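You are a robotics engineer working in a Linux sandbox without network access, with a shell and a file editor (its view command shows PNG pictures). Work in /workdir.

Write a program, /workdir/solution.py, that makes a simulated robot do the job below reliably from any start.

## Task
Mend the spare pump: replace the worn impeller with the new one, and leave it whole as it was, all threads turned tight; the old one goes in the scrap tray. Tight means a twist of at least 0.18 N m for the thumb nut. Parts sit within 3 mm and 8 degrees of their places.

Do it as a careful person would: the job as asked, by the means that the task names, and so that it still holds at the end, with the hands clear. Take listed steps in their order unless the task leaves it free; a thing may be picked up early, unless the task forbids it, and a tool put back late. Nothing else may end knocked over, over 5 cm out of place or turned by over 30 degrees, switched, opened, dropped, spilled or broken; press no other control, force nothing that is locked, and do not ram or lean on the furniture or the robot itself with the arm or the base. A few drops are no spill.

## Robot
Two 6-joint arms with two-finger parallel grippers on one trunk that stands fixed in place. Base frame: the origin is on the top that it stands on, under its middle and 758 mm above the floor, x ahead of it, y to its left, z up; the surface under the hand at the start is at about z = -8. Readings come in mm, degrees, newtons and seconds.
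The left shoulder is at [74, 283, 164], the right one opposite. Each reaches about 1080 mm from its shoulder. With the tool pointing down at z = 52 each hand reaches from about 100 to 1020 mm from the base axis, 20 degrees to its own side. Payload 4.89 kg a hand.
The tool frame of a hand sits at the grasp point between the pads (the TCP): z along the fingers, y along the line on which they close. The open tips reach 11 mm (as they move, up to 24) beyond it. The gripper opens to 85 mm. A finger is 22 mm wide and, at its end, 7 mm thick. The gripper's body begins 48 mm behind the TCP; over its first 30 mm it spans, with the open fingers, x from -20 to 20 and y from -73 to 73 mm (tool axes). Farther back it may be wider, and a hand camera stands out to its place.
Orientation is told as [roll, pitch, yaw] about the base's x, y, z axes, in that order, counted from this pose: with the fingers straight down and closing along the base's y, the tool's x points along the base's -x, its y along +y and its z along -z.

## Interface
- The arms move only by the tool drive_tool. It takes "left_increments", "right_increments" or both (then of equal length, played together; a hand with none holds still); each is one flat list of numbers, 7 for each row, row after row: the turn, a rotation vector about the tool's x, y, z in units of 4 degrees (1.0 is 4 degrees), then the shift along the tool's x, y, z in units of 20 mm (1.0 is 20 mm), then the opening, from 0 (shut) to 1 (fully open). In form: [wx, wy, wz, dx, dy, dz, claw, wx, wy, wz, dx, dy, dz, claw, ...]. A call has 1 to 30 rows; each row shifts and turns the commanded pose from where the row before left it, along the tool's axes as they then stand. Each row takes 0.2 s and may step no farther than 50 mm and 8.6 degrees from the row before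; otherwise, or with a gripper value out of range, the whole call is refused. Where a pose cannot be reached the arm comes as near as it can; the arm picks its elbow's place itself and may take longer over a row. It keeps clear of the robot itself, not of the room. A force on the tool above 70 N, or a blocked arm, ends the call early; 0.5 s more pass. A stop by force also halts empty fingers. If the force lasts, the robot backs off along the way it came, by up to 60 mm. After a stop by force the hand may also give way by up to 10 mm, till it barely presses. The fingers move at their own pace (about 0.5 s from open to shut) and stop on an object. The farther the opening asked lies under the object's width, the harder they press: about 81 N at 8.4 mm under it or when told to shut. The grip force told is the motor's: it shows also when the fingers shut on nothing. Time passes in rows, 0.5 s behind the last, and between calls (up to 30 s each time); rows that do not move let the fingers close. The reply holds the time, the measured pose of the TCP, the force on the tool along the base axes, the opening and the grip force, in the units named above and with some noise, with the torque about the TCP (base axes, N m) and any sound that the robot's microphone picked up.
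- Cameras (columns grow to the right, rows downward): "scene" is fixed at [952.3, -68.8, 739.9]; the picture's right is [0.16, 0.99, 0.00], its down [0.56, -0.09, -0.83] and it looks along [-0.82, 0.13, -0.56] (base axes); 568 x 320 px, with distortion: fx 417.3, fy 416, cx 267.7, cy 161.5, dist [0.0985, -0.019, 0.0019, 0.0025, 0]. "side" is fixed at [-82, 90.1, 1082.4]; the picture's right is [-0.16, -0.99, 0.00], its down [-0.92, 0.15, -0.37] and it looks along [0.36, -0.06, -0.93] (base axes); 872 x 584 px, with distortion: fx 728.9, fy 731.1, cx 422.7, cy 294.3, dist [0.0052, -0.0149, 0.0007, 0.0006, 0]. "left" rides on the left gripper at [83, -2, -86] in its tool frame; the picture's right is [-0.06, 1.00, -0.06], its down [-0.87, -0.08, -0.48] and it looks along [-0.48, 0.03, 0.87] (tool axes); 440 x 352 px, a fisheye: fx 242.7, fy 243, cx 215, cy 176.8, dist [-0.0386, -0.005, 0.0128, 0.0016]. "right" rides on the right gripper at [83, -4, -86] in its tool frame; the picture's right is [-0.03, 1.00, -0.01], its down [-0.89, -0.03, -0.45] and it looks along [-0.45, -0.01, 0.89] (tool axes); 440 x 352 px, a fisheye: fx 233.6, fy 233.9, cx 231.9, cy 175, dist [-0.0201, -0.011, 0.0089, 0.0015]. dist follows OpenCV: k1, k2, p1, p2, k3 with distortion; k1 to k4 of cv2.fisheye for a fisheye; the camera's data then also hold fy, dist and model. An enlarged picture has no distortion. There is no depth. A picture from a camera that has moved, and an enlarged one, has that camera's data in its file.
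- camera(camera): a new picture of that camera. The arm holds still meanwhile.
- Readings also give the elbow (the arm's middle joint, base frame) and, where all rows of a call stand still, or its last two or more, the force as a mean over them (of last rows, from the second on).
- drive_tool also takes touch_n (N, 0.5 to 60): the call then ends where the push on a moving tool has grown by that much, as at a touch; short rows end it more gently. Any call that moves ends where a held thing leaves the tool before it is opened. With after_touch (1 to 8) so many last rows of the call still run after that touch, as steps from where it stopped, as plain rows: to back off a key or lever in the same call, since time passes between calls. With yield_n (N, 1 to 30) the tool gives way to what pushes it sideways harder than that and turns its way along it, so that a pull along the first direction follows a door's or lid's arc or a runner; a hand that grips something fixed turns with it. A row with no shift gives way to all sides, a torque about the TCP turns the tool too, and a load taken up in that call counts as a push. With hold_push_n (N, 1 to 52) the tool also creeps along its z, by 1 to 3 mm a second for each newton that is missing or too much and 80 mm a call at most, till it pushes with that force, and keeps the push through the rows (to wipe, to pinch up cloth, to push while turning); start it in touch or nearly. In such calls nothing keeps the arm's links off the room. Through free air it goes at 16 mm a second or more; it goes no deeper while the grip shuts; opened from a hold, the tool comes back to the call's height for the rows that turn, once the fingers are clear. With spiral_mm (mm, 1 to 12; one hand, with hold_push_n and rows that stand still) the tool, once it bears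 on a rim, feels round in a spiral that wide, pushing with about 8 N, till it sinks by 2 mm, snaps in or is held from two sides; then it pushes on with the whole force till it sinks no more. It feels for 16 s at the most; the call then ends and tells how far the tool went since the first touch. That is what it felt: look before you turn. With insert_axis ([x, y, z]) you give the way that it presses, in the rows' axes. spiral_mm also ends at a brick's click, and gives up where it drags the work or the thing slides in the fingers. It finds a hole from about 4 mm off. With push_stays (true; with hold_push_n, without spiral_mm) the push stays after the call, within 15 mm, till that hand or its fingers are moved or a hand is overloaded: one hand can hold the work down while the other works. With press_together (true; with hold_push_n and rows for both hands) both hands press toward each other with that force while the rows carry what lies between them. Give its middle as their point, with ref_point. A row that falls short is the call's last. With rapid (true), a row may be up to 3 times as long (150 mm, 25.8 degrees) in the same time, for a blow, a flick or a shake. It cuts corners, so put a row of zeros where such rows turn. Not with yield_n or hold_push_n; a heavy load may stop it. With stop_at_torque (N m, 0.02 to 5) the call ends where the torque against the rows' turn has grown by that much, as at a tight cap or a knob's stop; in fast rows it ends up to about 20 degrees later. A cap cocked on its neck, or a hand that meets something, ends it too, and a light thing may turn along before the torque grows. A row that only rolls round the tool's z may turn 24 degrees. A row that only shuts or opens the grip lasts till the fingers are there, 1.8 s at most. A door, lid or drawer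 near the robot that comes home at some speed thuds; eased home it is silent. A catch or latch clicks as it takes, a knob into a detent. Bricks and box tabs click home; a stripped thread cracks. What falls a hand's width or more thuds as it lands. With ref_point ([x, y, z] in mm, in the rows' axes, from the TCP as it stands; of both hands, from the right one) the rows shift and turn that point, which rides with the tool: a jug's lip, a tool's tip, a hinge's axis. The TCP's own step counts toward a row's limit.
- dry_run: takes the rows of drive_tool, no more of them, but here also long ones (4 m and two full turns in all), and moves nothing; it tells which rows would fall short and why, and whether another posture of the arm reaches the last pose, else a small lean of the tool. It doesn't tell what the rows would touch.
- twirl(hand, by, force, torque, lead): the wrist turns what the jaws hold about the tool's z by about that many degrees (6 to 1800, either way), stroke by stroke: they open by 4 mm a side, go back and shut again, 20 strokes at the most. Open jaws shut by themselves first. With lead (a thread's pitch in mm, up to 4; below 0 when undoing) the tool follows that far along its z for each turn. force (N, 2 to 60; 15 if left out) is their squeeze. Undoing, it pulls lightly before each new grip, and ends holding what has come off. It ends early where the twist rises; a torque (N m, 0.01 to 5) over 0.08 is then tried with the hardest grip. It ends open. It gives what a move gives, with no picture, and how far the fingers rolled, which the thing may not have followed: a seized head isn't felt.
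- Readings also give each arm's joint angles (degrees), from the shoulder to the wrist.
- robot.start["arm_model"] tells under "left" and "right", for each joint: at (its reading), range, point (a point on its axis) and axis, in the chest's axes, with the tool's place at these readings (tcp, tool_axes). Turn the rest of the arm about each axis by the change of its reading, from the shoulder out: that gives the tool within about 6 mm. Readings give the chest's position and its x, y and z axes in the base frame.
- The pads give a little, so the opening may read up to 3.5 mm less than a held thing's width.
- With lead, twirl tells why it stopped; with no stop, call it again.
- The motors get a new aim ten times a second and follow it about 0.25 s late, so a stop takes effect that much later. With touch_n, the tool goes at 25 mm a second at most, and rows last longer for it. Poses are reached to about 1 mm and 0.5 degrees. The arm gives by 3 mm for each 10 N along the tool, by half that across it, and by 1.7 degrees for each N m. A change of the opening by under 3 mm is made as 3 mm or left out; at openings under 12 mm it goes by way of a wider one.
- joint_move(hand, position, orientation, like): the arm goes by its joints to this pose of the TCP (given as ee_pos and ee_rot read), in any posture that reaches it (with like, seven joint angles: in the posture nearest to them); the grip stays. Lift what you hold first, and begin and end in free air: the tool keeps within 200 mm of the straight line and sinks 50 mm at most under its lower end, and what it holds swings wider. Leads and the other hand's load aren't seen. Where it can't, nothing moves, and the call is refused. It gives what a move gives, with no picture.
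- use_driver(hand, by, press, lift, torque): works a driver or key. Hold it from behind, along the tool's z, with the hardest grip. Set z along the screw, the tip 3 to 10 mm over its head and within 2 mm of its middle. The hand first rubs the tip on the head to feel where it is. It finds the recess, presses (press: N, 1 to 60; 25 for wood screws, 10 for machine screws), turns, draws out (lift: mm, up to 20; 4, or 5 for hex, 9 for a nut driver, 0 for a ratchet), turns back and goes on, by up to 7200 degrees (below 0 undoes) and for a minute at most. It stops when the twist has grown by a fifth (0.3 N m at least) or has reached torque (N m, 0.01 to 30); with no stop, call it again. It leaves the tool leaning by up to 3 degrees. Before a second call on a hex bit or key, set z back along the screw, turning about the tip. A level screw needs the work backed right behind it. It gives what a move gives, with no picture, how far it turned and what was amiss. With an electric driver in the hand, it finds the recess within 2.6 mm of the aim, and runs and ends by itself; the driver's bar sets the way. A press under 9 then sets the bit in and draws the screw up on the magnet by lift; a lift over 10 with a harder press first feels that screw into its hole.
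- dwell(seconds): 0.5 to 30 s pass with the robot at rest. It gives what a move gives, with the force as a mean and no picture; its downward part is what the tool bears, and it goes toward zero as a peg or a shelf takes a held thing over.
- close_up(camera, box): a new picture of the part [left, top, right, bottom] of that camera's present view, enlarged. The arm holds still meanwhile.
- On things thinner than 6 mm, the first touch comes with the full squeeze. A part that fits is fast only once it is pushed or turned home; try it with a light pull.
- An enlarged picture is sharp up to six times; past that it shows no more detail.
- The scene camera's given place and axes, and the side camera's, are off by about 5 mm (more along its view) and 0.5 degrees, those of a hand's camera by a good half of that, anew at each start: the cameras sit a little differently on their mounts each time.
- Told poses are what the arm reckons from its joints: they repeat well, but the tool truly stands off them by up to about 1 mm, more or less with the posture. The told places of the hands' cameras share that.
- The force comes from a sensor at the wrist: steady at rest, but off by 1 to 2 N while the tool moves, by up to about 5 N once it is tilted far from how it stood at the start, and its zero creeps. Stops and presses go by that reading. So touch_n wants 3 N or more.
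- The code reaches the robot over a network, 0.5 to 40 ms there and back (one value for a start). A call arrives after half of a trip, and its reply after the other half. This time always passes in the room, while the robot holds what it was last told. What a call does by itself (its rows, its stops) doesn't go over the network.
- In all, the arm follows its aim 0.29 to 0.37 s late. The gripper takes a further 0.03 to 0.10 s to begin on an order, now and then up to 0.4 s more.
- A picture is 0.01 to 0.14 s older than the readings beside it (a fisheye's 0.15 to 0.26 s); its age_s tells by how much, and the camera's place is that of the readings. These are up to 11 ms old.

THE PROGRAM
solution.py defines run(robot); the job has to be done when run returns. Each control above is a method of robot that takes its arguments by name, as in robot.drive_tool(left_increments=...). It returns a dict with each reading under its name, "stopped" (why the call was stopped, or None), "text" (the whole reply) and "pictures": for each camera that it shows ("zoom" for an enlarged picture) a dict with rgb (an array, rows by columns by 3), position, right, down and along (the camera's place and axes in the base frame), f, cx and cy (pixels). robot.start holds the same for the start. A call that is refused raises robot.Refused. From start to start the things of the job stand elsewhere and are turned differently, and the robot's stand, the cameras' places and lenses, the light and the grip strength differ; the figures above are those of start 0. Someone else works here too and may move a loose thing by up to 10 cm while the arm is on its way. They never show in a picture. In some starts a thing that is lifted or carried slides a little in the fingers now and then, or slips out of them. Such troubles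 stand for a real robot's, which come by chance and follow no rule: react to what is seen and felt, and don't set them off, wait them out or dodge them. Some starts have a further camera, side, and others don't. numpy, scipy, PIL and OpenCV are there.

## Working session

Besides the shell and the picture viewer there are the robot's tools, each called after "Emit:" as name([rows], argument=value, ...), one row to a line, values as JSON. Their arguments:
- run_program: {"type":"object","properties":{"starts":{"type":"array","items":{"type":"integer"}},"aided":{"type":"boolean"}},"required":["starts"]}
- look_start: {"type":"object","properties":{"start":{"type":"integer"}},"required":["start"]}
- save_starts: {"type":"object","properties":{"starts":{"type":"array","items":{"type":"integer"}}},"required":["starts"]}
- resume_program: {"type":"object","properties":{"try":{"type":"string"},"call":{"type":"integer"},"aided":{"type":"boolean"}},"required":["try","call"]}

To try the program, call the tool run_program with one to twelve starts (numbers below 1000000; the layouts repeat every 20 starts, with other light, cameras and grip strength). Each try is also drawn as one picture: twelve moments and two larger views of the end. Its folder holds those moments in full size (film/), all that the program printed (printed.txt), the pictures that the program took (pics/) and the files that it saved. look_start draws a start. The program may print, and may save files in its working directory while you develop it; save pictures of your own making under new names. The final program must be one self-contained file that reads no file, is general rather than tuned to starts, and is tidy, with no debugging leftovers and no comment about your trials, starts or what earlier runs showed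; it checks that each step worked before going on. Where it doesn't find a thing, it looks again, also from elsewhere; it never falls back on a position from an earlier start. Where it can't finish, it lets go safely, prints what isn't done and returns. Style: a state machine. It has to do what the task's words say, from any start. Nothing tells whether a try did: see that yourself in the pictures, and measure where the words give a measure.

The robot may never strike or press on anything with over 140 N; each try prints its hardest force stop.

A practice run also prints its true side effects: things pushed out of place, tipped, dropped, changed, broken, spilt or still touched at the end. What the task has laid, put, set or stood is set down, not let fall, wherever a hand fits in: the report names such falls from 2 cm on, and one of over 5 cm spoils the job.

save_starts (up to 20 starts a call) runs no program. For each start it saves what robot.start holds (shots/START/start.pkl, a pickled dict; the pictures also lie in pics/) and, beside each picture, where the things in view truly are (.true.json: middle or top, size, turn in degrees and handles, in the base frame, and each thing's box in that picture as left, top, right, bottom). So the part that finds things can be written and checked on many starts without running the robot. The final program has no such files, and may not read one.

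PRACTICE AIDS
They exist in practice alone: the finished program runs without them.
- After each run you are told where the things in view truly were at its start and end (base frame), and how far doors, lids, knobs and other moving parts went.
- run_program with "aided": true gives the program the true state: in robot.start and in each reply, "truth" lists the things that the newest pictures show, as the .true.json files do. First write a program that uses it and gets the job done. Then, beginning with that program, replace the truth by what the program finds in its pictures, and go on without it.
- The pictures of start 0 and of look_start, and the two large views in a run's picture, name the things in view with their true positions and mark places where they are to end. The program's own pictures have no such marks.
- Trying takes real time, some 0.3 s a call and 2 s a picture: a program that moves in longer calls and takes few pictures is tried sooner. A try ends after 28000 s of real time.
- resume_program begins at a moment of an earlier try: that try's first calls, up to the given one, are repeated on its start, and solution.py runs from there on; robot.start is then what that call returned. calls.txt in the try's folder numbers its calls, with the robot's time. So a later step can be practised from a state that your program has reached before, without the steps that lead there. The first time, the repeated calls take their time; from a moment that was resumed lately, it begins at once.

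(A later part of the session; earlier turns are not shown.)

```bash
cd /workdir && cat src/d_vision.py src/d_vision2.py; cat dev/mk.py dev/harness.py dev/ed.py dev/lg.sh dev/l.sh dev/p_flip.py
```

```text
# ---------------------------------------------------------------- seeing

def sample(image, pixels):
    flat = pixels.reshape(-1, pixels.shape[-2], 2).astype(np.float32)
    values = cv2.remap(image, flat, None, cv2.INTER_LINEAR, borderMode=cv2.BORDER_CONSTANT)
    return values.reshape(pixels.shape[:-1] + image.shape[2:])


class View:
    """A picture, its camera, and the pose and opening of the hand that took it."""

    def __init__(self, picture, tcp, axes, width):
        self.rgb = np.ascontiguousarray(picture["rgb"])
        self.size = np.array(self.rgb.shape[1::-1])
        self.told_eye = np.array(picture["position"], float)
        self.told_axes = np.array([picture[key] for key in ("right", "down", "along")], float).T
        self.focal = np.array([picture["f"], picture.get("fy", picture["f"])])
        self.centre = np.array([picture["cx"], picture["cy"]])
        self.fisheye = list(picture["dist"]) if picture.get("model") == "fisheye" else None
        self.fingers = Body(fingers_shape(width), tcp, axes, np.ones(3))
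        self.shade = cv2.GaussianBlur(np.log(self.rgb.astype(np.float32) + 25), (0, 0), 0.9)
        self._grains = {}
        self.mount(np.zeros(6))

    def mount(self, error):
        """Correct the told camera by a shift and a turn along its own axes."""
        self.eye = self.told_eye + self.told_axes @ error[:3]
        self.axes = self.told_axes @ turned(error[3:])
        return self

    def project(self, points):
        local = (points - self.eye) @ self.axes
        if self.fisheye is None:
            return self.centre + self.focal * local[..., :2] / np.maximum(local[..., 2:], 1.0)
        angle = np.arctan2(np.linalg.norm(local[..., :2], axis=-1, keepdims=True), local[..., 2:])
        bent = angle * np.polyval([*self.fisheye[::-1], 1.0], np.minimum(angle, 1.2) ** 2)
        return self.centre + self.focal * bent * unit(local[..., :2])

    def shows(self, pixels, margin=2):
        return ((pixels > margin) & (pixels < self.size - 1 - margin)).all(-1)

    def pixels_per_mm(self, point):
        return self.focal[0] / np.linalg.norm(point - self.eye)

    def colours(self, pixels):
        """Logarithms of red, green and blue at the pixels."""
        smooth = cv2.GaussianBlur(self.rgb.astype(np.float32), (0, 0), 0.9)
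        return np.moveaxis(np.log(sample(smooth, pixels) + 8), -1, 0)

    def grain(self, blur):
        """Direction of the edges near each pixel, as a vector at twice their angle; contrast matters little."""
        blur = max(1, round(blur))
        if blur not in self._grains:
            gx = cv2.Sobel(self.shade, cv2.CV_32F, 1, 0, scale=0.125)
            gy = cv2.Sobel(self.shade, cv2.CV_32F, 0, 1, scale=0.125)
            power = (gx * gx + gy * gy).sum(2)
            floor = 2e-4 + 3 * np.median(power) + 0.5 * cv2.GaussianBlur(power, (0, 0), 3)
            field = np.dstack([(gx * gx - gy * gy).sum(2), (2 * gx * gy).sum(2)]) / (power + floor)[..., None]
            self._grains[blur] = cv2.GaussianBlur(field, (0, 0), blur)
        return self._grains[blur]

    def hidden(self, points, screens):
        sight = self.eye - points
        rays = points + 0.4 * unit(sight) + 0.85 * np.linspace(0, 1, 60)[:, None, None] ** 1.8 * sight
        hidden = np.zeros(len(points), bool)
        for body in [self.fingers, *screens]:
            hidden |= body.shape.contains(body.to_own(rays)).any(0)
        return hidden

    def visible_edges(self, body, screens):
        """Edge points of the body in its own frame, where they show, and the edges' normals there."""
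        point, tangent, outward = body.shape.edges(body.to_own(self.eye)).transpose(1, 0, 2)
        pixel = self.project(body.to_world(point))
        normal = unit(self.project(body.to_world(point + 0.2 * tangent)) - pixel)[:, ::-1] * [1, -1]
        keep = self.shows(pixel) & ~self.hidden(body.to_world(point + 0.1 * outward), screens)
        return point[keep], pixel[keep], normal[keep]

    def nearest_edges(self, pixel, normal, reach):
        """How far along each normal the picture has an edge, and how clearly."""
        offsets = np.arange(-math.ceil(reach) - 2, math.ceil(reach) + 3)
        line = pixel[:, None] + offsets[:, None] * normal[:, None]
        along = (normal[:, ::-1] * [1, -1])[:, None]
        left, middle, right = (sample(self.shade, np.clip(line + k * along, 0, self.size - 1)) for k in (-2, 0, 2))
        profile = (left + middle + right) / 3
        across = np.linalg.norm(profile[:, 2:] - profile[:, :-2], axis=-1) / 2
        aslant = np.linalg.norm(right - left, axis=-1)[:, 2:-2] / 4
        before, here, after, offsets = across[:, :-2], across[:, 1:-1], across[:, 2:], offsets[2:-2]
        clarity = here ** 2 / (here ** 2 + 0.02 ** 2) * ((here >= before) & (here > after) & (aslant < 0.45 * here))
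        best = (clarity * np.exp(-(offsets / reach) ** 2)).argmax(1)
        pick = np.arange(len(pixel)), best
        bend = np.minimum(before[pick] - 2 * here[pick] + after[pick], -1e-6)
        return offsets[best] + np.clip((before[pick] - after[pick]) / (2 * bend), -0.5, 0.5), clarity[pick]


def lattice(reach, step):
    """Level shifts on a grid within a radius."""
    line = np.arange(-round(reach / step), round(reach / step) + 1) * step
    x, y = np.meshgrid(line, line)
    near = np.hypot(x, y) <= reach + step / 2
    return np.c_[x[near], y[near], np.zeros(near.sum())]


def scan(views, guesses, shifts, blur, screens=()):
    """For each guess its best shift; returns (score, body), best first."""
    results = []
    for guess in guesses:
        score = np.zeros(len(shifts))
        for view in views:
            edges = [(body, *view.visible_edges(body, [*guess.whole, *screens])) for body in guess.whole]
            edges = np.vstack([np.c_[body.to_world(point), normal] for body, point, _, normal in edges])
            if len(edges) < 15:
                continue
            edges = edges[::1 + len(edges) // 220]
            point, (nx, ny) = edges[:, :3], edges[:, 3:].T
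            grain = sample(view.grain(blur * view.pixels_per_mm(guess.middle)), view.project(point + shifts[:, None]))
            score += (grain[..., 0] * (nx * nx - ny * ny) + grain[..., 1] * 2 * nx * ny).mean(1) / len(views)
        results.append((score.max(), guess.moved(shifts[score.argmax()])))
    return sorted(results, key=first, reverse=True)


def share_found(normals, found):
    """The share of the edges that was found, taken over all directions: parallel lines alone count for nothing."""
    some, every = (np.linalg.det(chosen.T @ chosen) for chosen in (normals[found], normals))
    return math.sqrt(max(some, 0.0) / max(every, 900.0))


def fit_round(views, build, numbers, spread, reach, screens):
    """Pair the bodies' edges with the nearest edges of the pictures and take one robust least-squares step."""
    bodies, pairs = build(numbers), []
    for view in views:
        for index, body in enumerate(bodies):
            point, pixel, normal = view.visible_edges(body, [*bodies, *screens])
            if len(point):
                span = max(2.5, reach * view.pixels_per_mm(body.middle))
                offset, clarity = view.nearest_edges(pixel, normal, span)
                pairs.append((view, index, point, normal, (pixel * normal).sum(1) + offset, clarity, span))
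    if not pairs:
        return numbers, 0.0, 0.0

    def misses(trial):
        placed = build(trial)
        return np.concatenate([((view.project(placed[index].to_world(point)) * normal).sum(1) - goal) / (0.35 * span)
                               for view, index, point, normal, goal, _, span in pairs])

    clarity = np.concatenate([pair[5] for pair in pairs])
    miss = misses(numbers)
    slope = np.stack([(misses(numbers + 0.01 * nudge) - miss) / 0.01 for nudge in np.diag(spread)], 1)
    step = np.zeros(len(spread))
    for _ in range(6):
        weighted = slope.T * (0.1 * clarity / (1 + (miss + slope @ step) ** 2))
        step = -np.linalg.solve(weighted @ slope + np.eye(len(spread)), weighted @ miss + numbers / spread)
    numbers = numbers + step * spread
    found = (np.abs(misses(numbers)) < 2) & (clarity > 0.3)
    return numbers, share_found(np.vstack([pair[3] for pair in pairs]), found), np.percentile(np.abs(slope @ step), 95)


def fit(views, build, spread, reaches, screens=()):
    """Adjust the numbers that build() turns into bodies until their edges lie on the pictures' edges.

    spread: how far each number is expected to lie from zero; reaches: the search width of each stage, in mm.
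    Returns the numbers, and the share of the edges that was found in place.
    """
    numbers, share = np.zeros(len(spread)), 0.0
    for reach in reaches:
        for _ in range(4):
            numbers, share, change = fit_round(views, build, numbers, np.asarray(spread, float), reach, screens)
            if change < 0.25:
                break
    return numbers, share


def settle(views, guess, spread, screens=(), reaches=(1.6, 1.0, 0.6, 0.45)):
    """Fit one body; spread is its leeway in x, y, z and about them. Returns the share of edges found and the body."""
    numbers, share = fit(views, lambda n: guess.moved(n[:3], n[3:]).whole, spread, reaches, screens)
    return share, guess.moved(numbers[:3], numbers[3:])


class Chart:
    """A level plane as one view shows it, drawn from straight above, with colours relative to the board's wood."""

    CELL = 2.0
    PLANE = np.stack(np.meshgrid(np.arange(20, 620, CELL), np.arange(-640, 640, CELL), 0.0, indexing="ij"), -1)[:, :, 0]

    def __init__(self, view, z):
        self.view, self.z, self.points = view, z, self.PLANE + z * UP
        pixels = view.project(self.points)
        self.seen = view.shows(pixels)
        red, green, blue = view.colours(pixels)
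        glow = np.where(self.seen, green + 3 * np.minimum(red - blue, 2 * (green - blue)), -np.inf)
        wood = glow >= np.percentile(glow[self.seen], 86)
        self.redder, self.yellower, self.lighter = (
            tint - np.median(tint[wood]) for tint in (red - green, green - blue, green))
        self.warmer = self.redder + self.yellower

    def patches(self, mask, grain):
        """The connected parts of the mask that are at least so many mm wide, largest first, each as its points."""
        kernel = np.ones((1 + 2 * round(grain / self.CELL / 2),) * 2, np.uint8)
        mask = cv2.morphologyEx((mask & self.seen).astype(np.uint8), cv2.MORPH_CLOSE, np.ones((5, 5), np.uint8))
        count, labels = cv2.connectedComponents(cv2.morphologyEx(mask, cv2.MORPH_OPEN, kernel))
        return sorted((self.points[labels == k] for k in range(1, count)), key=len, reverse=True)

    def board(self):
        """The outline of the wooden board, or None."""
        best, outline = 0, None
        for patch in self.patches((cv2.blur(self.warmer, (5, 5)) > -0.09) & (self.lighter + self.redder > -0.9), 24)[:1]:
            for yaw in range(90):
                own, spans = patch @ spun(yaw)[:, :2], []
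                for column in own.T:
                    counts, bounds = np.histogram(column, np.arange(-900, 900, 3 * self.CELL))
                    full = np.flatnonzero(counts > 0.4 * counts.max())
                    spans.append((bounds[full[0]], bounds[full[-1] + 1]))
                low, high = np.transpose(spans)
                cover = 2 * ((own > low) & (own < high)).all(1).sum() - np.prod(high - low) / self.CELL ** 2
                if cover > best and 160 < min(high - low) < 320 and 480 < max(high - low) < 900:
                    corners = np.array([low, (high[0], low[1]), high, (low[0], high[1])])
                    best, outline = cover, Polygon(corners @ spun(yaw)[:2, :2].T)
        return outline

    def _boxes(self, mask, board, least, most, grain=6):
        """Middle and yaw of each patch of that size on or by the board."""
        boxes = [cv2.minAreaRect(patch[:, :2].astype(np.float32))
                 for patch in self.patches(mask, grain) if least < len(patch) * self.CELL ** 2 < most]
        return [(at_height(middle, self.z), yaw) for middle, _, yaw in boxes if board.depth(np.array(middle)) > -100]

    def _middles(self, *arguments):
        return [middle for middle, _ in self._boxes(*arguments)]

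    def blue_things(self, board):
        return self._middles(self.warmer < -0.5, board, 5000, 45000)

    def red_boxes(self, board):
        return self._boxes((self.redder > 0.12) & (self.redder > self.yellower + 0.2), board, 4500, 16000)

    def yellow_things(self, board):
        return self._middles((self.yellower > 0.13) & (self.redder < 0.2), board, 150, 3000)

    def odd_things(self, board, known):
        """Middles of whatever shows besides the known bodies."""
        edgy = sum(np.hypot(*np.gradient(tint)) for tint in (self.lighter, self.warmer)) > 0.09
        mask = (edgy & (self.lighter > -1.1)) | (self.warmer < -0.5) | (self.yellower > 0.15)
        depth = board.depth(self.points[..., :2])
        mask = (mask | ((depth > 8) & (self.warmer < -0.14) & (self.lighter > -1.1))) & self.seen & (depth > -110)
        covered = np.zeros(mask.shape, np.uint8)
        covered[mask] = self.view.hidden(self.points[mask], known)
        return self._middles(mask & (cv2.dilate(covered, np.ones((5, 5), np.uint8)) == 0), board, 200, 14000, 12)


"""mk.py [patch.py|-] [run call]"""
import sys,glob,pickle,base64
src=''.join(open(f).read() for f in sorted(glob.glob('/workdir/src/*.py')))
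a=sys.argv[1:]; patch=open(a[0]).read() if a and a[0]!='-' else ''
st,call='',0
if len(a)>2: call=int(a[2]); st=base64.b64encode(pickle.load(open(f'/workdir/runs/{a[1]}/states.pkl','rb'))[call]).decode()
compile(src,'mend','exec'); open('/workdir/dev/mend.py','w').write(src)
open('/workdir/solution.py','w').write(f'SRC={src!r}\nPATCH={patch!r}\nSTATE={st!r}\nCALL={call}\n'+open('/workdir/dev/harness.py').read())
import sys, types, pickle, base64, time, traceback
import numpy as np, cv2
np.set_printoptions(precision=2, suppress=True, linewidth=200)
M = types.ModuleType('mend'); sys.modules['mend'] = M
exec(compile(SRC, 'mend', 'exec'), M.__dict__)
TRUTH = {}
class Counted:
    def __init__(s, robot, n): s.__dict__.update(robot=robot, n=n, t=0)
    def __getattr__(s, k):
        f = getattr(s.robot, k)
        if k in ('start', 'Refused'): return f
        def g(**kw):
            s.n += 1; r = f(**kw); s.t = r.get('time_s', s.t)
            if r.get('truth'): TRUTH[s.n] = [{k: v for k, v in t.items() if k in ('name', 'centre', 'yaw', 'tilt')} for t in r['truth']]
            extra = {k: v for k, v in r.items() if not k.startswith(('left_', 'right_', 'chest', 'head pan', 'left joints', 'right joints', 'stopped')) and k not in ('text', 'pictures', 'truth', 'time_s', 'stopped')}
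            if r.get('stopped') and 'as was asked' not in r['stopped'] and 'amount asked' not in r['stopped']: M.LOG('      !!', r['stopped'])
            if extra and k not in ('camera', 'close_up', 'dry_run'): M.LOG('      !', str(extra)[:300])
            return r
        return g
def run(robot):
    R = Counted(robot, CALL); out = open('log.txt', 'w'); views = []
    def LOG(*a): print(f'[{R.n} {R.t:.0f}]', *[f'{x:.2f}' if isinstance(x, float) else x.replace('stopped in ', '').replace(' (left hand)', '').replace('the force on the tool changed by as much as was asked', 'touch').replace('the torque grew by the amount asked', 'torque').split('; the commanded')[0] if isinstance(x, str) else x for x in a], file=out, flush=True)
    def SHOW(view, bodies, screens=()):
        views.append((R.n, state.__name__, {k: cv2.imencode('.png', v)[1].tobytes() if k == 'rgb' else v for k, v in view.__dict__.items() if k not in ('shade', '_grains')}, bodies, list(screens)))
    M.LOG, M.SHOW = LOG, SHOW
    exec(PATCH, M.__dict__)
    if STATE:
        job, name = pickle.loads(base64.b64decode(STATE))
        for a in (job.arm, job.other_arm):
            a.robot = R
            if 'left_ee_pos' in robot.start: a.reply = robot.start
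        state = getattr(job, name)
    else:
        job = M.Job(R); state = job.clear_way
    states = {}
    try:
        while state:
            for a in (job.arm, job.other_arm): a.robot = None
            keep = job.arm.first_view.shade; job.arm.first_view.shade = None
            states[R.n] = pickle.dumps((job, state.__name__))
            job.arm.first_view.shade = keep
            for a in (job.arm, job.other_arm): a.robot = R
            LOG('==', state.__name__, job.part.kind.name if job.part else '')
            state = job.step(state) if hasattr(job, 'step') else state()
        print('END ok', R.n)
    except Exception as e:
        LOG(traceback.format_exc()); print('END', R.n, repr(e))
    pickle.dump(states, open('states.pkl', 'wb')); pickle.dump(views, open('views.pkl', 'wb')); pickle.dump(TRUTH, open('truth.pkl', 'wb'))
def sub(path, old, new, count=1):
    path='/workdir/src/'+path+'.py'; s=open(path).read()
    assert s.count(old)>=1 and (count==0 or s.count(old)==count), (s.count(old), old)
    open(path,'w').write(s.replace(old,new))
def method(path, name, new):
    """replace a whole method (4-space indent)"""
    import re
    path='/workdir/src/'+path+'.py'; s=open(path).read()
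    m=re.search(r'^    def '+name+r'\(.*?(?=^    def |^    @|^    # ---|^\S|\Z)', s, re.S|re.M); assert m, name
    old=m.group(0); tail=old[len(old.rstrip('\n')):]
    open(path,'w').write(s[:m.start()]+(new.strip('\n')+tail if new.strip() else '')+s[m.end():])
#!/bin/bash
# lg.sh [dir]  newest log, compact
d=${1:-$(ls -d /workdir/runs/*/ | tail -1)}
sed 's/^\[[0-9 ]*\]  \+/ /; s/  */ /g; s/\[ /[/g' $d/log.txt | cut -c1-170
#!/bin/bash
# l.sh run from to
awk -v a=$2 -v b=$3 '{n=substr($1,2)+0} n>=a && n<=b' /workdir/runs/$1/log.txt | grep -v "== choose" | sed 's/  */ /g; s/\[ /[/g; s/^\[\([0-9]*\) [0-9]*\]/\1/' | cut -c1-${4:-140}
# topple a part on purpose (by telling the routine that it lies), then let the routine stand it up
_choose=Job.choose
def tell(self,tag):
    T=self.arm.robot.camera(camera='left')['truth']; b=self.part.body
    t=min((t for t in T if 'centre' in t),key=lambda t:apart(t['centre'],b.middle)); LOG('TRUE',tag,t['name'],t['centre'],t['tilt'],b.middle,b.tilt)
def topple(self):
    arm,part=self.arm,self.part
    self.look_closely(part) or self.search(part)
    real=part.body
    if real.tilt<20: yaws=range(0,360,15)
    else: yaws=[bearing(real.axes[:,2])]
    poses=[self.waist_pose(part,real,y,-33) for y in yaws]+([] if real.tilt<20 else [self.waist_pose(part,real,yaws[0]+180,49)])
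    poses=list(filter(arm.reaches,poses)); w=part.kind.girth*self.foot.scale[0]
    g=self.clearances(part,poses,w) if poses else np.array([-99]); LOG('topple gap',g.max())
    if g.max()<0: return self.choose
    pose=poses[g.argmax()]
    self.travel(pose[0]+50*UP,*pose[1:],opening=w+13); self.grip(pose,w); self.held=real.into(arm.tcp,arm.axes)
    keep=Job.righting_pitch; Job.righting_pitch=lambda s:16-pose[2]
    try: self.set_aside()
    finally: Job.righting_pitch=keep
    tell(self,'toppled')
    return self.choose
Job.topple=topple
def choose(self):
    p=self.part
    if p in self.loose and p.kind is not PUMP_HEAD and p.body is not None:
        if not hasattr(p,'todo'): p.todo=2 if (p is self.nuts[0] or (p.kind is not THUMB_NUT and self.foot.scale[0]>1)) else 1; p.n=0
        if p.todo: p.todo-=1; return self.topple
        if p.n<4:
            p.n+=1
            self.look_closely(p) or self.search(p); tell(self,'seen')
            if p.body.tilt>20: return self.fetch
            p.n=9
        if p.kind is STAGE_BOWL: return self.retreat
    return _choose(self)
Job.choose=choose
```

```bash
cd /workdir && ls runs | tail -14 | tr '\n' ' '; cat dev/p_torque.py; for r in runs/023*; do echo $r; grep -h "wring\|bears\|turned" $r/log.txt | sed 's/  */ /g; s/\[ /[/g' | cut -c1-75 | tr '\n' ';' | sed 's/ twist//g; s/ None//g; s/\[[0-9]* [0-9]*\]//g' | cut -c1-900; echo; done
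```

```text
021_start1 022_start0 022_start1 023_start0 023_start1 023_start2 023_start3 023_start5 023_start6 024_start1 024_start10 024_start7 024_start8 025_start16 def inspect_spare(self):
    arm=self.arm
    def truth(nut):
        T=arm.robot.camera(camera='left')['truth']
        T=T['things'] if isinstance(T,dict) and 'things' in T else T
        p=self.seated(nut).origin
        n=min((t for t in T if 'nut' in t['name']),key=lambda t:apart(t['centre'],p))
        h=[t for t in T if 'head' in t['name']][0]
        return n['yaw'],h['yaw'],h['centre'][:2]
    for nut in self.stack[-2:]:
        self.part=nut
        for k in range(4):
            self.take_nut(nut,160); y=arm.yaw; a=truth(nut)
            st=arm.drive(arm.rolling(-320,11,lead=PITCH),stop_at_torque=.06); LOG('run',st,arm.yaw-y,arm.twist,a,truth(nut)); self.let_go(nut)
            if st: break
        nut.slack=0
    for nut,push in zip(self.stack[-2:],(25,0)):
        self.take_nut(nut,160); y0=arm.yaw; w=self.width_of(nut); a=truth(nut); LOG('nut',push,a)
        for T in (.1,.15,.2,.25,.3,.3,.35,.4,.45,.5,.6,.7,.85,1.0):
            y=arm.yaw; o={}
            if push: o=dict(hold_push_n=push); arm.drive(arm.still(5),**o)
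            t0=arm.twist
            st=arm.drive(arm.rolling(-30,1.5),stop_at_torque=T,**o); t=arm.twist; f=arm.force; d=arm.yaw-y; z=arm.tcp[2]
            if push: arm.drive(arm.still(5),hold_push_n=1)
            arm.drive(arm.still(1,w+8)+arm.still(1)); b=truth(nut)
            LOG(T,st,'t0',t0,'t',t,'d',round(d,1),'hand',round(arm.yaw-y0),'nut',round(wrap(b[0]-a[0],180)),'pump',round(wrap(b[1]-a[1],180)),b[2],f,z)
            if abs(wrap(b[1]-a[1],180))>5: break
            arm.drive(arm.still(1,w-9)+arm.still(2))
        self.let_go(nut)
        self.check_pump(self.pump_yaw())
Job.inspect_spare=inspect_spare
runs/023_start0
 wring 10 0.00 pump 0.09 0.80 [-0.29 0.39] [-0.6 -0.2 1.2; wring 10 0.00 pump 0.67 0.81 [0.01 0.2 ] [1.9 -1.4 0.8]; turned -90.30 False; turned -89.90 False; turned -90.40 False; bears -29.90 0.02; wring -7 0.22 pump -0.58 0.74 [0.07 0.25] [-0.7 0.5 0.; wring -7 0.39 pump -0.09 0.80 [0.06 0.09] [-0.4 1.6 1.; wring -7 0.21 pump -0.31 0.78 [-0.32 0.1 ] [-2.6 3. 3.; wring -7 0.36 pump -2.49 0.76 [0.46 0.38] [4.5 4.3 0.3; turned -57.10 True; bears -3.30 0.03; wring -7 0.23 pump -0.09 0.73 [0.48 -0.19] [-0.6 1. 1.; wring -7 0.11 pump -0.06 0.80 [0.53 -0.2 ] [-3.3 1.3 3; wring -7 0.13 pump 0.12 0.82 [0.3 -0.15] [-1.5 -0.7 0.; wring -7 0.21 pump -0.19 0.84 [0.34 -0.2 ] [1.2 -3.4 -; wring -7 0.39 pump -0.06 0.83 [0.37 -0.21] [-0.1 -0.3 ; wring -7 0.50 pump -0.18 0.80 [0.61 -0.49] [0.9 1.1 0.; turned -44.70 True;

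runs/023_start1
 wring 10 -0.01 pump 0.21 0.78 [-0.13 0.57] [-0.4 -0.1 0.; wring 10 -0.01 pump 0.87 0.77 [-0.44 -0.06] [-3.9 -0.2 ; !! row 4: it sank and bears again, or is held from two sides; SPIRAL row 4: it sank and bears again, or is held from two sides ;

runs/023_start2
 wring 10 -0.01 pump -0.02 0.80 [0.33 0.53] [-0.3 -2.2 -0; wring 10 -0.01 pump 0.01 0.73 [-0.29 -0.25] [0.5 -0.3 1; turned -89.90 False; turned -90.30 False; bears -77.90 0.00; wring -7 0.15 pump 0.18 0.81 [-0.58 0.52] [0.8 0.6 0.5; wring -7 0.07 pump -0.10 0.76 [-0.41 0.31] [-1.3 0. 2.; wring -7 0.16 pump 0.24 0.77 [-0.43 0.44] [-1.9 0.6 2.; wring -7 0.28 pump -0.32 0.79 [-0.37 0.71] [-1.1 -0.3 ; wring -7 0.51 pump 0.13 0.80 [-0.16 0.49] [0.8 0.2 0. ; turned -111.70 True; bears -2.50 0.01; wring -7 0.12 pump 0.13 0.78 [-0.62 -0.4 ] [-0.5 -0.5 ; wring -7 0.14 pump -0.20 0.78 [-0.92 -0.41] [1. 0. -0.; wring -7 0.21 pump 0.20 0.77 [-0.69 -0.26] [0. 0.5 0.2; wring -7 0.26 pump -0.09 0.77 [-0.78 -0.52] [1.5 -0.4 ; wring -7 0.18 pump -0.08 0.77 [-0.86 -0.57] [-0.5 -1.2; wring -7 0.25 pump -0.06 0.77 [-1.07 -0.58] [-0.6 -1.2; wring -7 0.36 pump -0.33 0.75 [-1.55 -0.27] [-2.5 3.1 ; wring -7 0.3

runs/023_start3
 wring 10 0.02 pump 0.26 0.76 [-0.25 -0.02] [0.2 -0.3 1. ; wring 10 -0.01 pump 0.20 0.76 [-0.29 0.02] [-0.8 -3.9 1;

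runs/023_start5
 wring 10 0.00 pump 0.28 0.77 [-0. -0.27] [0.7 -0.7 0.4]; wring 10 -0.03 pump 0.50 0.74 [-0.39 -0.09] [0.4 0.6 0.; turned -90.30 False; turned -90.20 False; turned -89.90 False; bears -71.90 0.02; wring -7 0.10 pump 0.09 0.80 [-0.06 -0.17] [0.9 -0.1 -; wring -7 0.10 pump 0.05 0.80 [0.05 -0.01] [1.2 -0.3 -0; wring -7 0.16 pump -0.11 0.77 [0.13 0.02] [1.4 -0.5 -0; wring -7 0.20 pump 0.15 0.77 [0.14 0.07] [1. -0.2 -0.1; wring -7 0.19 pump -0.01 0.84 [0.39 -0.09] [0. -1.2 1.; wring -7 0.34 pump -0.12 0.84 [0.34 0.22] [0.4 -0.6 0.; wring -7 0.25 pump 0.11 0.86 [0.33 0.11] [0.4 -1.1 -0.; wring -7 0.28 pump 0.04 0.87 [0.3 0.16] [0.9 -0.6 0. ]; wring -7 0.19 pump 0.09 0.82 [0.51 0.18] [0.7 -0.5 0.4; wring -7 0.22 pump 0.05 0.77 [0.49 0.15] [0.2 -0.5 1. ; wring -7 0.37 pump -0.03 0.77 [0.63 0.29] [1.1 -0.2 0.; turned -147.80 True; bears -13.70 0.01; wring -7 0.09 pump -0.13 0.79 [0.74 0.05] [0.6 

runs/023_start6
 wring 10 -0.03 pump 0.27 0.78 [0.13 0.09] [1.2 -4.4 0.4]; wring 10 -0.02 pump 0.25 0.76 [-0.46 0.1 ] [-0.5 0.8 -0; turned -89.50 False; bears -69.00 0.00; wring -7 0.16 pump -0.35 0.74 [-0.45 -0.18] [0.4 0.5 0; wring -7 0.24 pump 0.08 0.77 [-0.3 -0.15] [1.4 2. -0.2; wring -7 0.18 pump -0.02 0.76 [-0.41 -0.18] [-2.2 -1.5; wring -7 0.40 pump 0.06 0.75 [-0.3 -0.08] [1.9 1.1 -0.; wring -7 0.50 pump -0.20 0.78 [-0.54 -0.26] [-2.6 -0.3; turned -102.40 True; bears -5.30 -0.01; wring -7 0.17 pump -0.23 0.80 [-0.23 0.02] [0.2 0.3 -0; wring -7 0.22 pump -0.12 0.80 [-0.24 -0.08] [0.4 0.1 0; wring -7 0.24 pump -0.05 0.78 [-0.2 0.07] [-0.4 -0.3 -; wring -7 0.21 pump -0.02 0.80 [0.03 0.01] [0.5 -0.3 -0; wring -7 0.18 pump -0.11 0.80 [-0.14 0.06] [0. -1.5 0.; wring -7 0.34 pump -0.49 0.80 [0.31 0.07] [0.2 1.2 1. ; wring -7 0.48 pump -0.68 0.82 [0.69 0.54] [2.6 4.1 1.4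; turned -52.90 True;
```

```bash
cd /workdir && ls runs/023_start5; cat runs/023_start5/printed.txt | head -20; grep -n "" runs/023_start5/calls.txt | tail -62 | cut -c1-200 | head -30; ls runs | head -60 | tr '\n' ' '; cat dev/keep.txt | head -30
```

```text
calls.txt
film
film.png
log.txt
pics
printed.txt
solution.py
states.pkl
truth.pkl
views.pkl
set_aside: the left hand did not get to [321. 194.  85.]: stopped in row 27 (left hand): the held thing left the tool; the commanded pose is now the measured one
END ok 335
274:274 690.7 s close_up
275:275 692.6 s drive_tool
276:276 692.6 s close_up
277:277 694.5 s drive_tool
278:278 694.5 s close_up
279:279 696.4 s drive_tool
280:280 696.4 s close_up
281:281 698.3 s drive_tool
282:282 698.3 s close_up
283:283 700.2 s drive_tool
284:284 700.2 s close_up
285:285 702.1 s drive_tool
286:286 702.1 s close_up
287:287 704.0 s drive_tool
288:288 704.0 s close_up
289:289 705.9 s drive_tool
290:290 705.9 s close_up
291:291 708.4 s drive_tool
292:292 710.9 s drive_tool
293:293 710.9 s close_up
294:294 715.4 s drive_tool
295:295 717.0 s drive_tool
296:296 718.5 s drive_tool
297:297 719.9 s drive_tool
298:298 721.1 s drive_tool
299:299 721.1 s close_up
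300:300 723.1 s drive_tool
301:301 723.1 s close_up
302:302 725.0 s drive_tool
303:303 725.0 s close_up
002_start0 003_start0 004_start0 005_start0 006_start0 007_start0 008_start0 009_start0 010_start10 010_start15 011_start13 011_start15 011_start6 011_start7 012_start0 012_start1 012_start10 012_start11 012_start12 012_start14 012_start2 012_start3 012_start4 012_start5 012_start8 012_start9 013_start16 013_start17 013_start18 013_start19 014_start17 014_start19 014_start9 015_start0 015_start17 015_start19 015_start3 015_start9 016_start17 016_start19 016_start5 017_start9 018_start0 018_start1 018_start2 018_start4 018_start6 019_start1 020_start1 021_start1 022_start0 022_start1 023_start0 023_start1 023_start2 023_start3 023_start5 023_start6 024_start1 024_start10     def lookouts(self):
        for point in LOOKOUTS:
            self.travel(np.array(point, float), 0.0)
            yield self.arm.look()

    def look_down_on(self, point, radius, above):
        """A picture with the camera straight over the point."""
        yaw = self.arm.middle_yaw(point)
        self.travel(point + 83 * heading(yaw) + above * UP, yaw, opening=None if self.held else FULL_OPENING)
        return self.arm.look_at(point, radius)

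    def spot_pump(self, view, sizes):
        """The foot's rough place, from a blue thing in the view and a closer look at it; or None."""
        for point in Chart(view, self.board_z + 50).blue_things(self.board)[:3]:
            above = self.look_down_on(at_height(point, self.board_z + 120), 105, 115)
            guesses = [assembled(Body(FOOT, at_height(point, self.board_z), spun(yaw), size), self.stack)
                       for yaw in range(0, 180, 6) for size in sizes]
            score, foot = scan([above], guesses, lattice(42, 3), 2.5, self.in_hand())[0]
            if score > 0.14:
                return foot, above
        return None, None

    def ring_of_views(self):
        centre, views = self.foot.on_axis(NUT_SEAT), []
        for turn in (-120, 0, 120):
            self.travel(centre + 82 * UP, self.arm.middle_yaw(centre) + turn, opening=FULL_OPENING)
            views.append(self.arm.look_at(centre, 74))
        return views

    def calibrate(self, above, ring, tall):
```

```bash
cd /workdir && for r in runs/*; do if grep -q "'t0'\| t0 " $r/log.txt 2>/dev/null; then echo $r; grep " t0 \|run\| nut " $r/log.txt | sed 's/  */ /g; s/\[ /[/g' | cut -c1-150 | head -32; fi; done | head -70
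```

```text
runs/016_start17
[21 53] nut gripped [0.57 -0.57 0.39] [-0.29 0.16 0.63] -0.08 61.20
[24 62] run None -319.70 -0.02 (52.0, -61.0, [315.0, -8.0]) (92.0, -61.0, [315.0, -8.0])
[29 74] nut gripped [-0.63 0.73 0.29] [0.14 2.21 0.48] -0.08 61.00
[32 81] run row 22: torque -224.20 -0.06 (92.0, -61.0, [315.0, -8.0]) (-132.0, -61.0, [315.0, -8.0])
[37 90] nut gripped [0.02 0.15 -0.13] [-0.32 0.35 0.67] -0.08 61.60
[40 94] run row 11: torque -102.20 -0.02 (-89.0, -61.0, [315.0, -8.0]) (169.0, -61.0, [316.0, -8.0])
[45 103] nut gripped [-0.23 -0.57 0.51] [-0.16 0.49 0.53] -0.08 60.60
[46 103] nut 25 (-132.0, -62.0, [315.0, -8.0])
[51 109] 0.10 row 3: torque t0 0.01 t -0.08 d -0.70 hand 0 nut 0 pump 1 [315.0, -8.0] [-0.6 0.8 2.2] 140.40
[57 116] 0.15 row 3: torque t0 0.01 t -0.01 d -1.70 hand -2 nut -2 pump 1 [315.0, -8.0] [0.1 0. 0.9] 139.90
[63 123] 0.20 row 4: torque t0 0.01 t -0.04 d -2.50 hand -4 nut -4 pump 1 [316.0, -8.0] [-0.7 0.6 2. ] 139.40
[69 131] 0.25 row 4: torque t0 0.05 t -0.05 d -2.70 hand -7 nut -7 pump 1 [316.0, -8.0] [-1.6 1.1 2.7] 139.50
[75 138] 0.30 row 4: torque t0 0.02 t -0.03 d -3.10 hand -10 nut -10 pump 1 [316.0, -8.0] [-0.8 -0.1 1.4] 138.90
[81 147] 0.30 row 6: torque t0 0.00 t -0.06 d -5.80 hand -15 nut -15 pump 1 [316.0, -8.0] [0.1 0.6 0.9] 138.60
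[87 154] 0.35 row 3: torque t0 0.05 t -0.07 d -2.10 hand -17 nut -17 pump 1 [316.0, -8.0] [-0.8 -0.1 1.3] 138.70
[93 163] 0.40 row 7: torque t0 0.03 t -0.09 d -6.30 hand -23 nut -23 pump 1 [316.0, -8.0] [0. -0.3 -0.5] 138.80
[99 172] 0.45 row 6: torque t0 0.02 t -0.05 d -5.60 hand -28 nut -29 pump 1 [316.0, -9.0] [0.2 0.3 0.9] 138.80
[105 179] 0.50 row 3: torque t0 0.03 t -0.05 d -2.20 hand -30 nut -31 pump 1 [316.0, -9.0] [-0.6 0.1 1.7] 138.50
[111 187] 0.60 row 4: torque t0 0.03 t -0.16 d -2.60 hand -32 nut -33 pump 1 [316.0, -9.0] [-0.3 -0.1 0.9] 138.60
[117 198] 0.70 row 12: torque t0 0.02 t -0.17 d -14.90 hand -47 nut -47 pump 1 [317.0, -9.0] [-0.2 -0.7 0.9] 137.60
[123 212] 0.85 None t0 -0.02 t 0.46 d -29.30 hand -76 nut -69 pump -2 [319.0, -9.0] [-3.1 1.3 23.2] 136.80
[129 225] 1.00 None t0 0.19 t 0.64 d -29.10 hand -107 nut -83 pump -4 [321.0, -9.0] [-5. 4.6 25.5] 135.60
[141 246] nut gripped [0.33 -0.21 -0.21] [-1.6 0.05 0.54] -0.08 54.40
[142 246] nut 0 (169.0, -66.0, [321.0, -8.0])
[145 248] 0.10 row 2: torque t0 -0.01 t -0.05 d -0.50 hand 0 nut -1 pump 0 [321.0, -8.0] [-0.7 0.2 0.3] 139.70
[149 252] 0.15 row 3: torque t0 0.05 t -0.06 d -0.90 hand -1 nut -2 pump 0 [321.0, -8.0] [-0.5 0.1 0.7] 139.80
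[153 256] 0.20 row 3: torque t0 0.01 t -0.03 d -1.50 hand -3 nut -3 pump 0 [321.0, -8.0] [-0.4 0.2 1.1] 139.90
[157 260] 0.25 row 4: torque t0 0.02 t -0.05 d -2.10 hand -4 nut -5 pump 0 [321.0, -8.0] [-0.4 0.2 0.3] 140.00
[161 268] 0.30 row 16: torque t0 0.03 t -0.07 d -20.90 hand -25 nut -25 pump 0 [321.0, -8.0] [-0.5 0.8 0.4] 139.90
[165 272] 0.30 row 3: torque t0 -0.04 t -0.02 d -1.80 hand -27 nut -27 pump 0 [321.0, -8.0] [0.7 -0.4 0. ] 140.00
[169 278] 0.35 row 10: torque t0 0.02 t -0.08 d -12.10 hand -39 nut -39 pump 0 [321.0, -8.0] [-0.6 -0.1 -0.3] 140.10
[173 285] 0.40 row 11: torque t0 0.03 t -0.09 d -14.10 hand -53 nut -53 pump 0 [321.0, -8.0] [-1. 0.2 1.8] 140.20
runs/016_start19
[21 53] nut gripped [0.1 -0.08 -0.17] [0.79 0.79 0.96] -0.09 60.40
[24 54] run row 2: torque -2.00 -0.14 (-78.0, -78.0, [321.0, -110.0]) (-79.0, -78.0, [321.0, -110.0])
[29 61] nut gripped [-0.08 -0.28 0.78] [-1.01 0.4 2.38] -0.09 60.10
[32 62] run row 2: torque -0.40 -0.14 (-78.0, -78.0, [321.0, -110.0]) (-78.0, -78.0, [321.0, -110.0])
[37 71] nut gripped [0. -0.48 -0.19] [-0.04 0.34 0.99] -0.09 60.20
[38 71] nut 25 (-80.0, -78.0, [321.0, -110.0])
[43 77] 0.10 row 2: torque t0 0.10 t -0.12 d -0.40 hand 0 nut 0 pump 0 [321.0, -110.0] [3.4 0. -0.1] 139.40
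[49 88] 0.15 row 11: torque t0 0.06 t -0.06 d -15.10 hand -15 nut -15 pump 0 [321.0, -110.0] [-0.1 0.7 1.4] 139.40
[55 95] 0.20 row 3: torque t0 0.04 t -0.19 d -0.90 hand -16 nut -16 pump 0 [321.0, -110.0] [-1.1 1. 3.2] 139.40
[61 102] 0.25 row 3: torque t0 0.06 t -0.20 d -0.80 hand -16 nut -17 pump 0 [321.0, -110.0] [-1.3 1.7 2.8] 139.60
[67 110] 0.30 row 4: torque t0 0.04 t -0.09 d -4.20 hand -20 nut -21 pump 0 [321.0, -110.0] [0.8 -1.2 -0.1] 139.80
[73 117] 0.30 row 3: torque t0 0.05 t -0.20 d -1.80 hand -21 nut -22 pump 0 [321.0, -110.0] [0.9 -0.9 0. ] 139.90
[79 124] 0.35 row 3: torque t0 0.03 t -0.25 d -2.70 hand -23 nut -25 pump 0 [321.0, -110.0] [0. 0.2 -0.1] 140.00
[85 132] 0.40 row 4: torque t0 0.05 t -0.20 d -3.30 hand -26 nut -28 pump 0 [321.0, -110.0] [-0.6 0.4 0.9] 140.10
[91 140] 0.45 row 4: torque t0 0.07 t -0.32 d -3.90 hand -30 nut -31 pump 0 [321.0, -110.0] [-0.3 -0.3 1.7] 140.10
[97 147] 0.50 row 3: torque t0 0.05 t -0.18 d -2.00 hand -31 nut -33 pump 0 [321.0, -110.0] [-1.3 1. 1.1] 140.20
[103 157] 0.60 row 8: torque t0 0.08 t -0.47 d -8.50 hand -39 nut -41 pump 0 [322.0, -110.0] [-1.8 1.5 3.3] 140.10
[109 166] 0.70 row 4: torque t0 0.07 t -0.38 d -4.00 hand -43 nut -45 pump 0 [322.0, -111.0] [1.1 -1. 0.9] 141.50
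[115 176] 0.85 row 9: torque t0 0.05 t -0.39 d -9.90 hand -52 nut -54 pump 0 [322.0, -111.0] [-2. 2.2 3.5] 141.80
[121 185] 1.00 row 8: torque t0 0.01 t -0.49 d -7.90 hand -59 nut -61 pump 0 [322.0, -111.0] [-1.9 2.7 4.6] 141.70
[133 207] nut gripped [0.19 -0.51 -0.15] [-0.18 0.44 1.12] -0.39 59.80
[134 207] nut 0 (-79.0, -78.0, [322.0, -111.0])
[137 209] 0.10 row 3: torque t0 0.06 t -0.29 d -1.40 hand -1 nut -1 pump -1 [322.0, -111.0] [-2.5 2.1 4.3] 139.40
[141 213] 0.15 row 2: torque t0 0.22 t -0.22 d -0.40 hand -1 nut -1 pump -1 [321.0, -110.0] [1.8 -1. -0.1] 139.40
[145 218] 0.20 row 3: torque t0 0.13 t -0.05 d -0.70 hand -2 nut -2 pump -1 [321.0, -110.0] [2. -1.1 0.1] 139.50
[149 223] 0.25 row 4: torque t0 -0.03 t 0.04 d -4.10 hand -5 nut -6 pump -2 [321.0, -110.0] [1.2 0.1 0.9] 139.60
[153 228] 0.30 row 3: torque t0 -0.02 t -0.39 d -0.80 hand -6 nut -6 pump -2 [321.0, -110.0] [0.6 -0.3 0.3] 139.50
[157 232] 0.30 row 2: torque t0 0.08 t -0.17 d -0.70 hand -6 nut -7 pump -2 [321.0, -110.0] [-2.9 2.9 4.4] 139.60
[161 236] 0.35 row 3: torque t0 0.01 t -0.30 d -1.20 hand -6 nut -8 pump -3 [320.0, -109.0] [-1.1 1. 1.9] 139.70
[165 240] 0.40 row 3: torque t0 -0.13 t -0.34 d -1.40 hand -7 nut -9 pump -3 [320.0, -109.0] [-2.6 1.5 3. ] 140.00
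[169 245] 0.45 row 3: torque t0 0.19 t -0.18 d -1.80 hand -8 nut -11 pump -3 [320.0, -109.0] [0.3 0.1 0.1] 140.10
[173 257] 0.50 None t0 -0.11 t 0.48 d -29.20 hand -38 nut -39 pump -15 [311.0, -110.0] [3.7 -3.5 0.4] 140.30
runs/016_start5
[21 53] nut gripped [0.36 0.1 -0.47] [-0.91 -0.25 0.44] -0.50 34.20
[24 54] run row 3: torque -6.60 -0.06 (-72.0, -73.0, [352.0, 73.0]) (-79.0, -73.0, [352.0, 73.0])
[29 62] nut gripped [0.64 0.27 0.42] [0.79 1.48 0.74] 0.10 29.30
```

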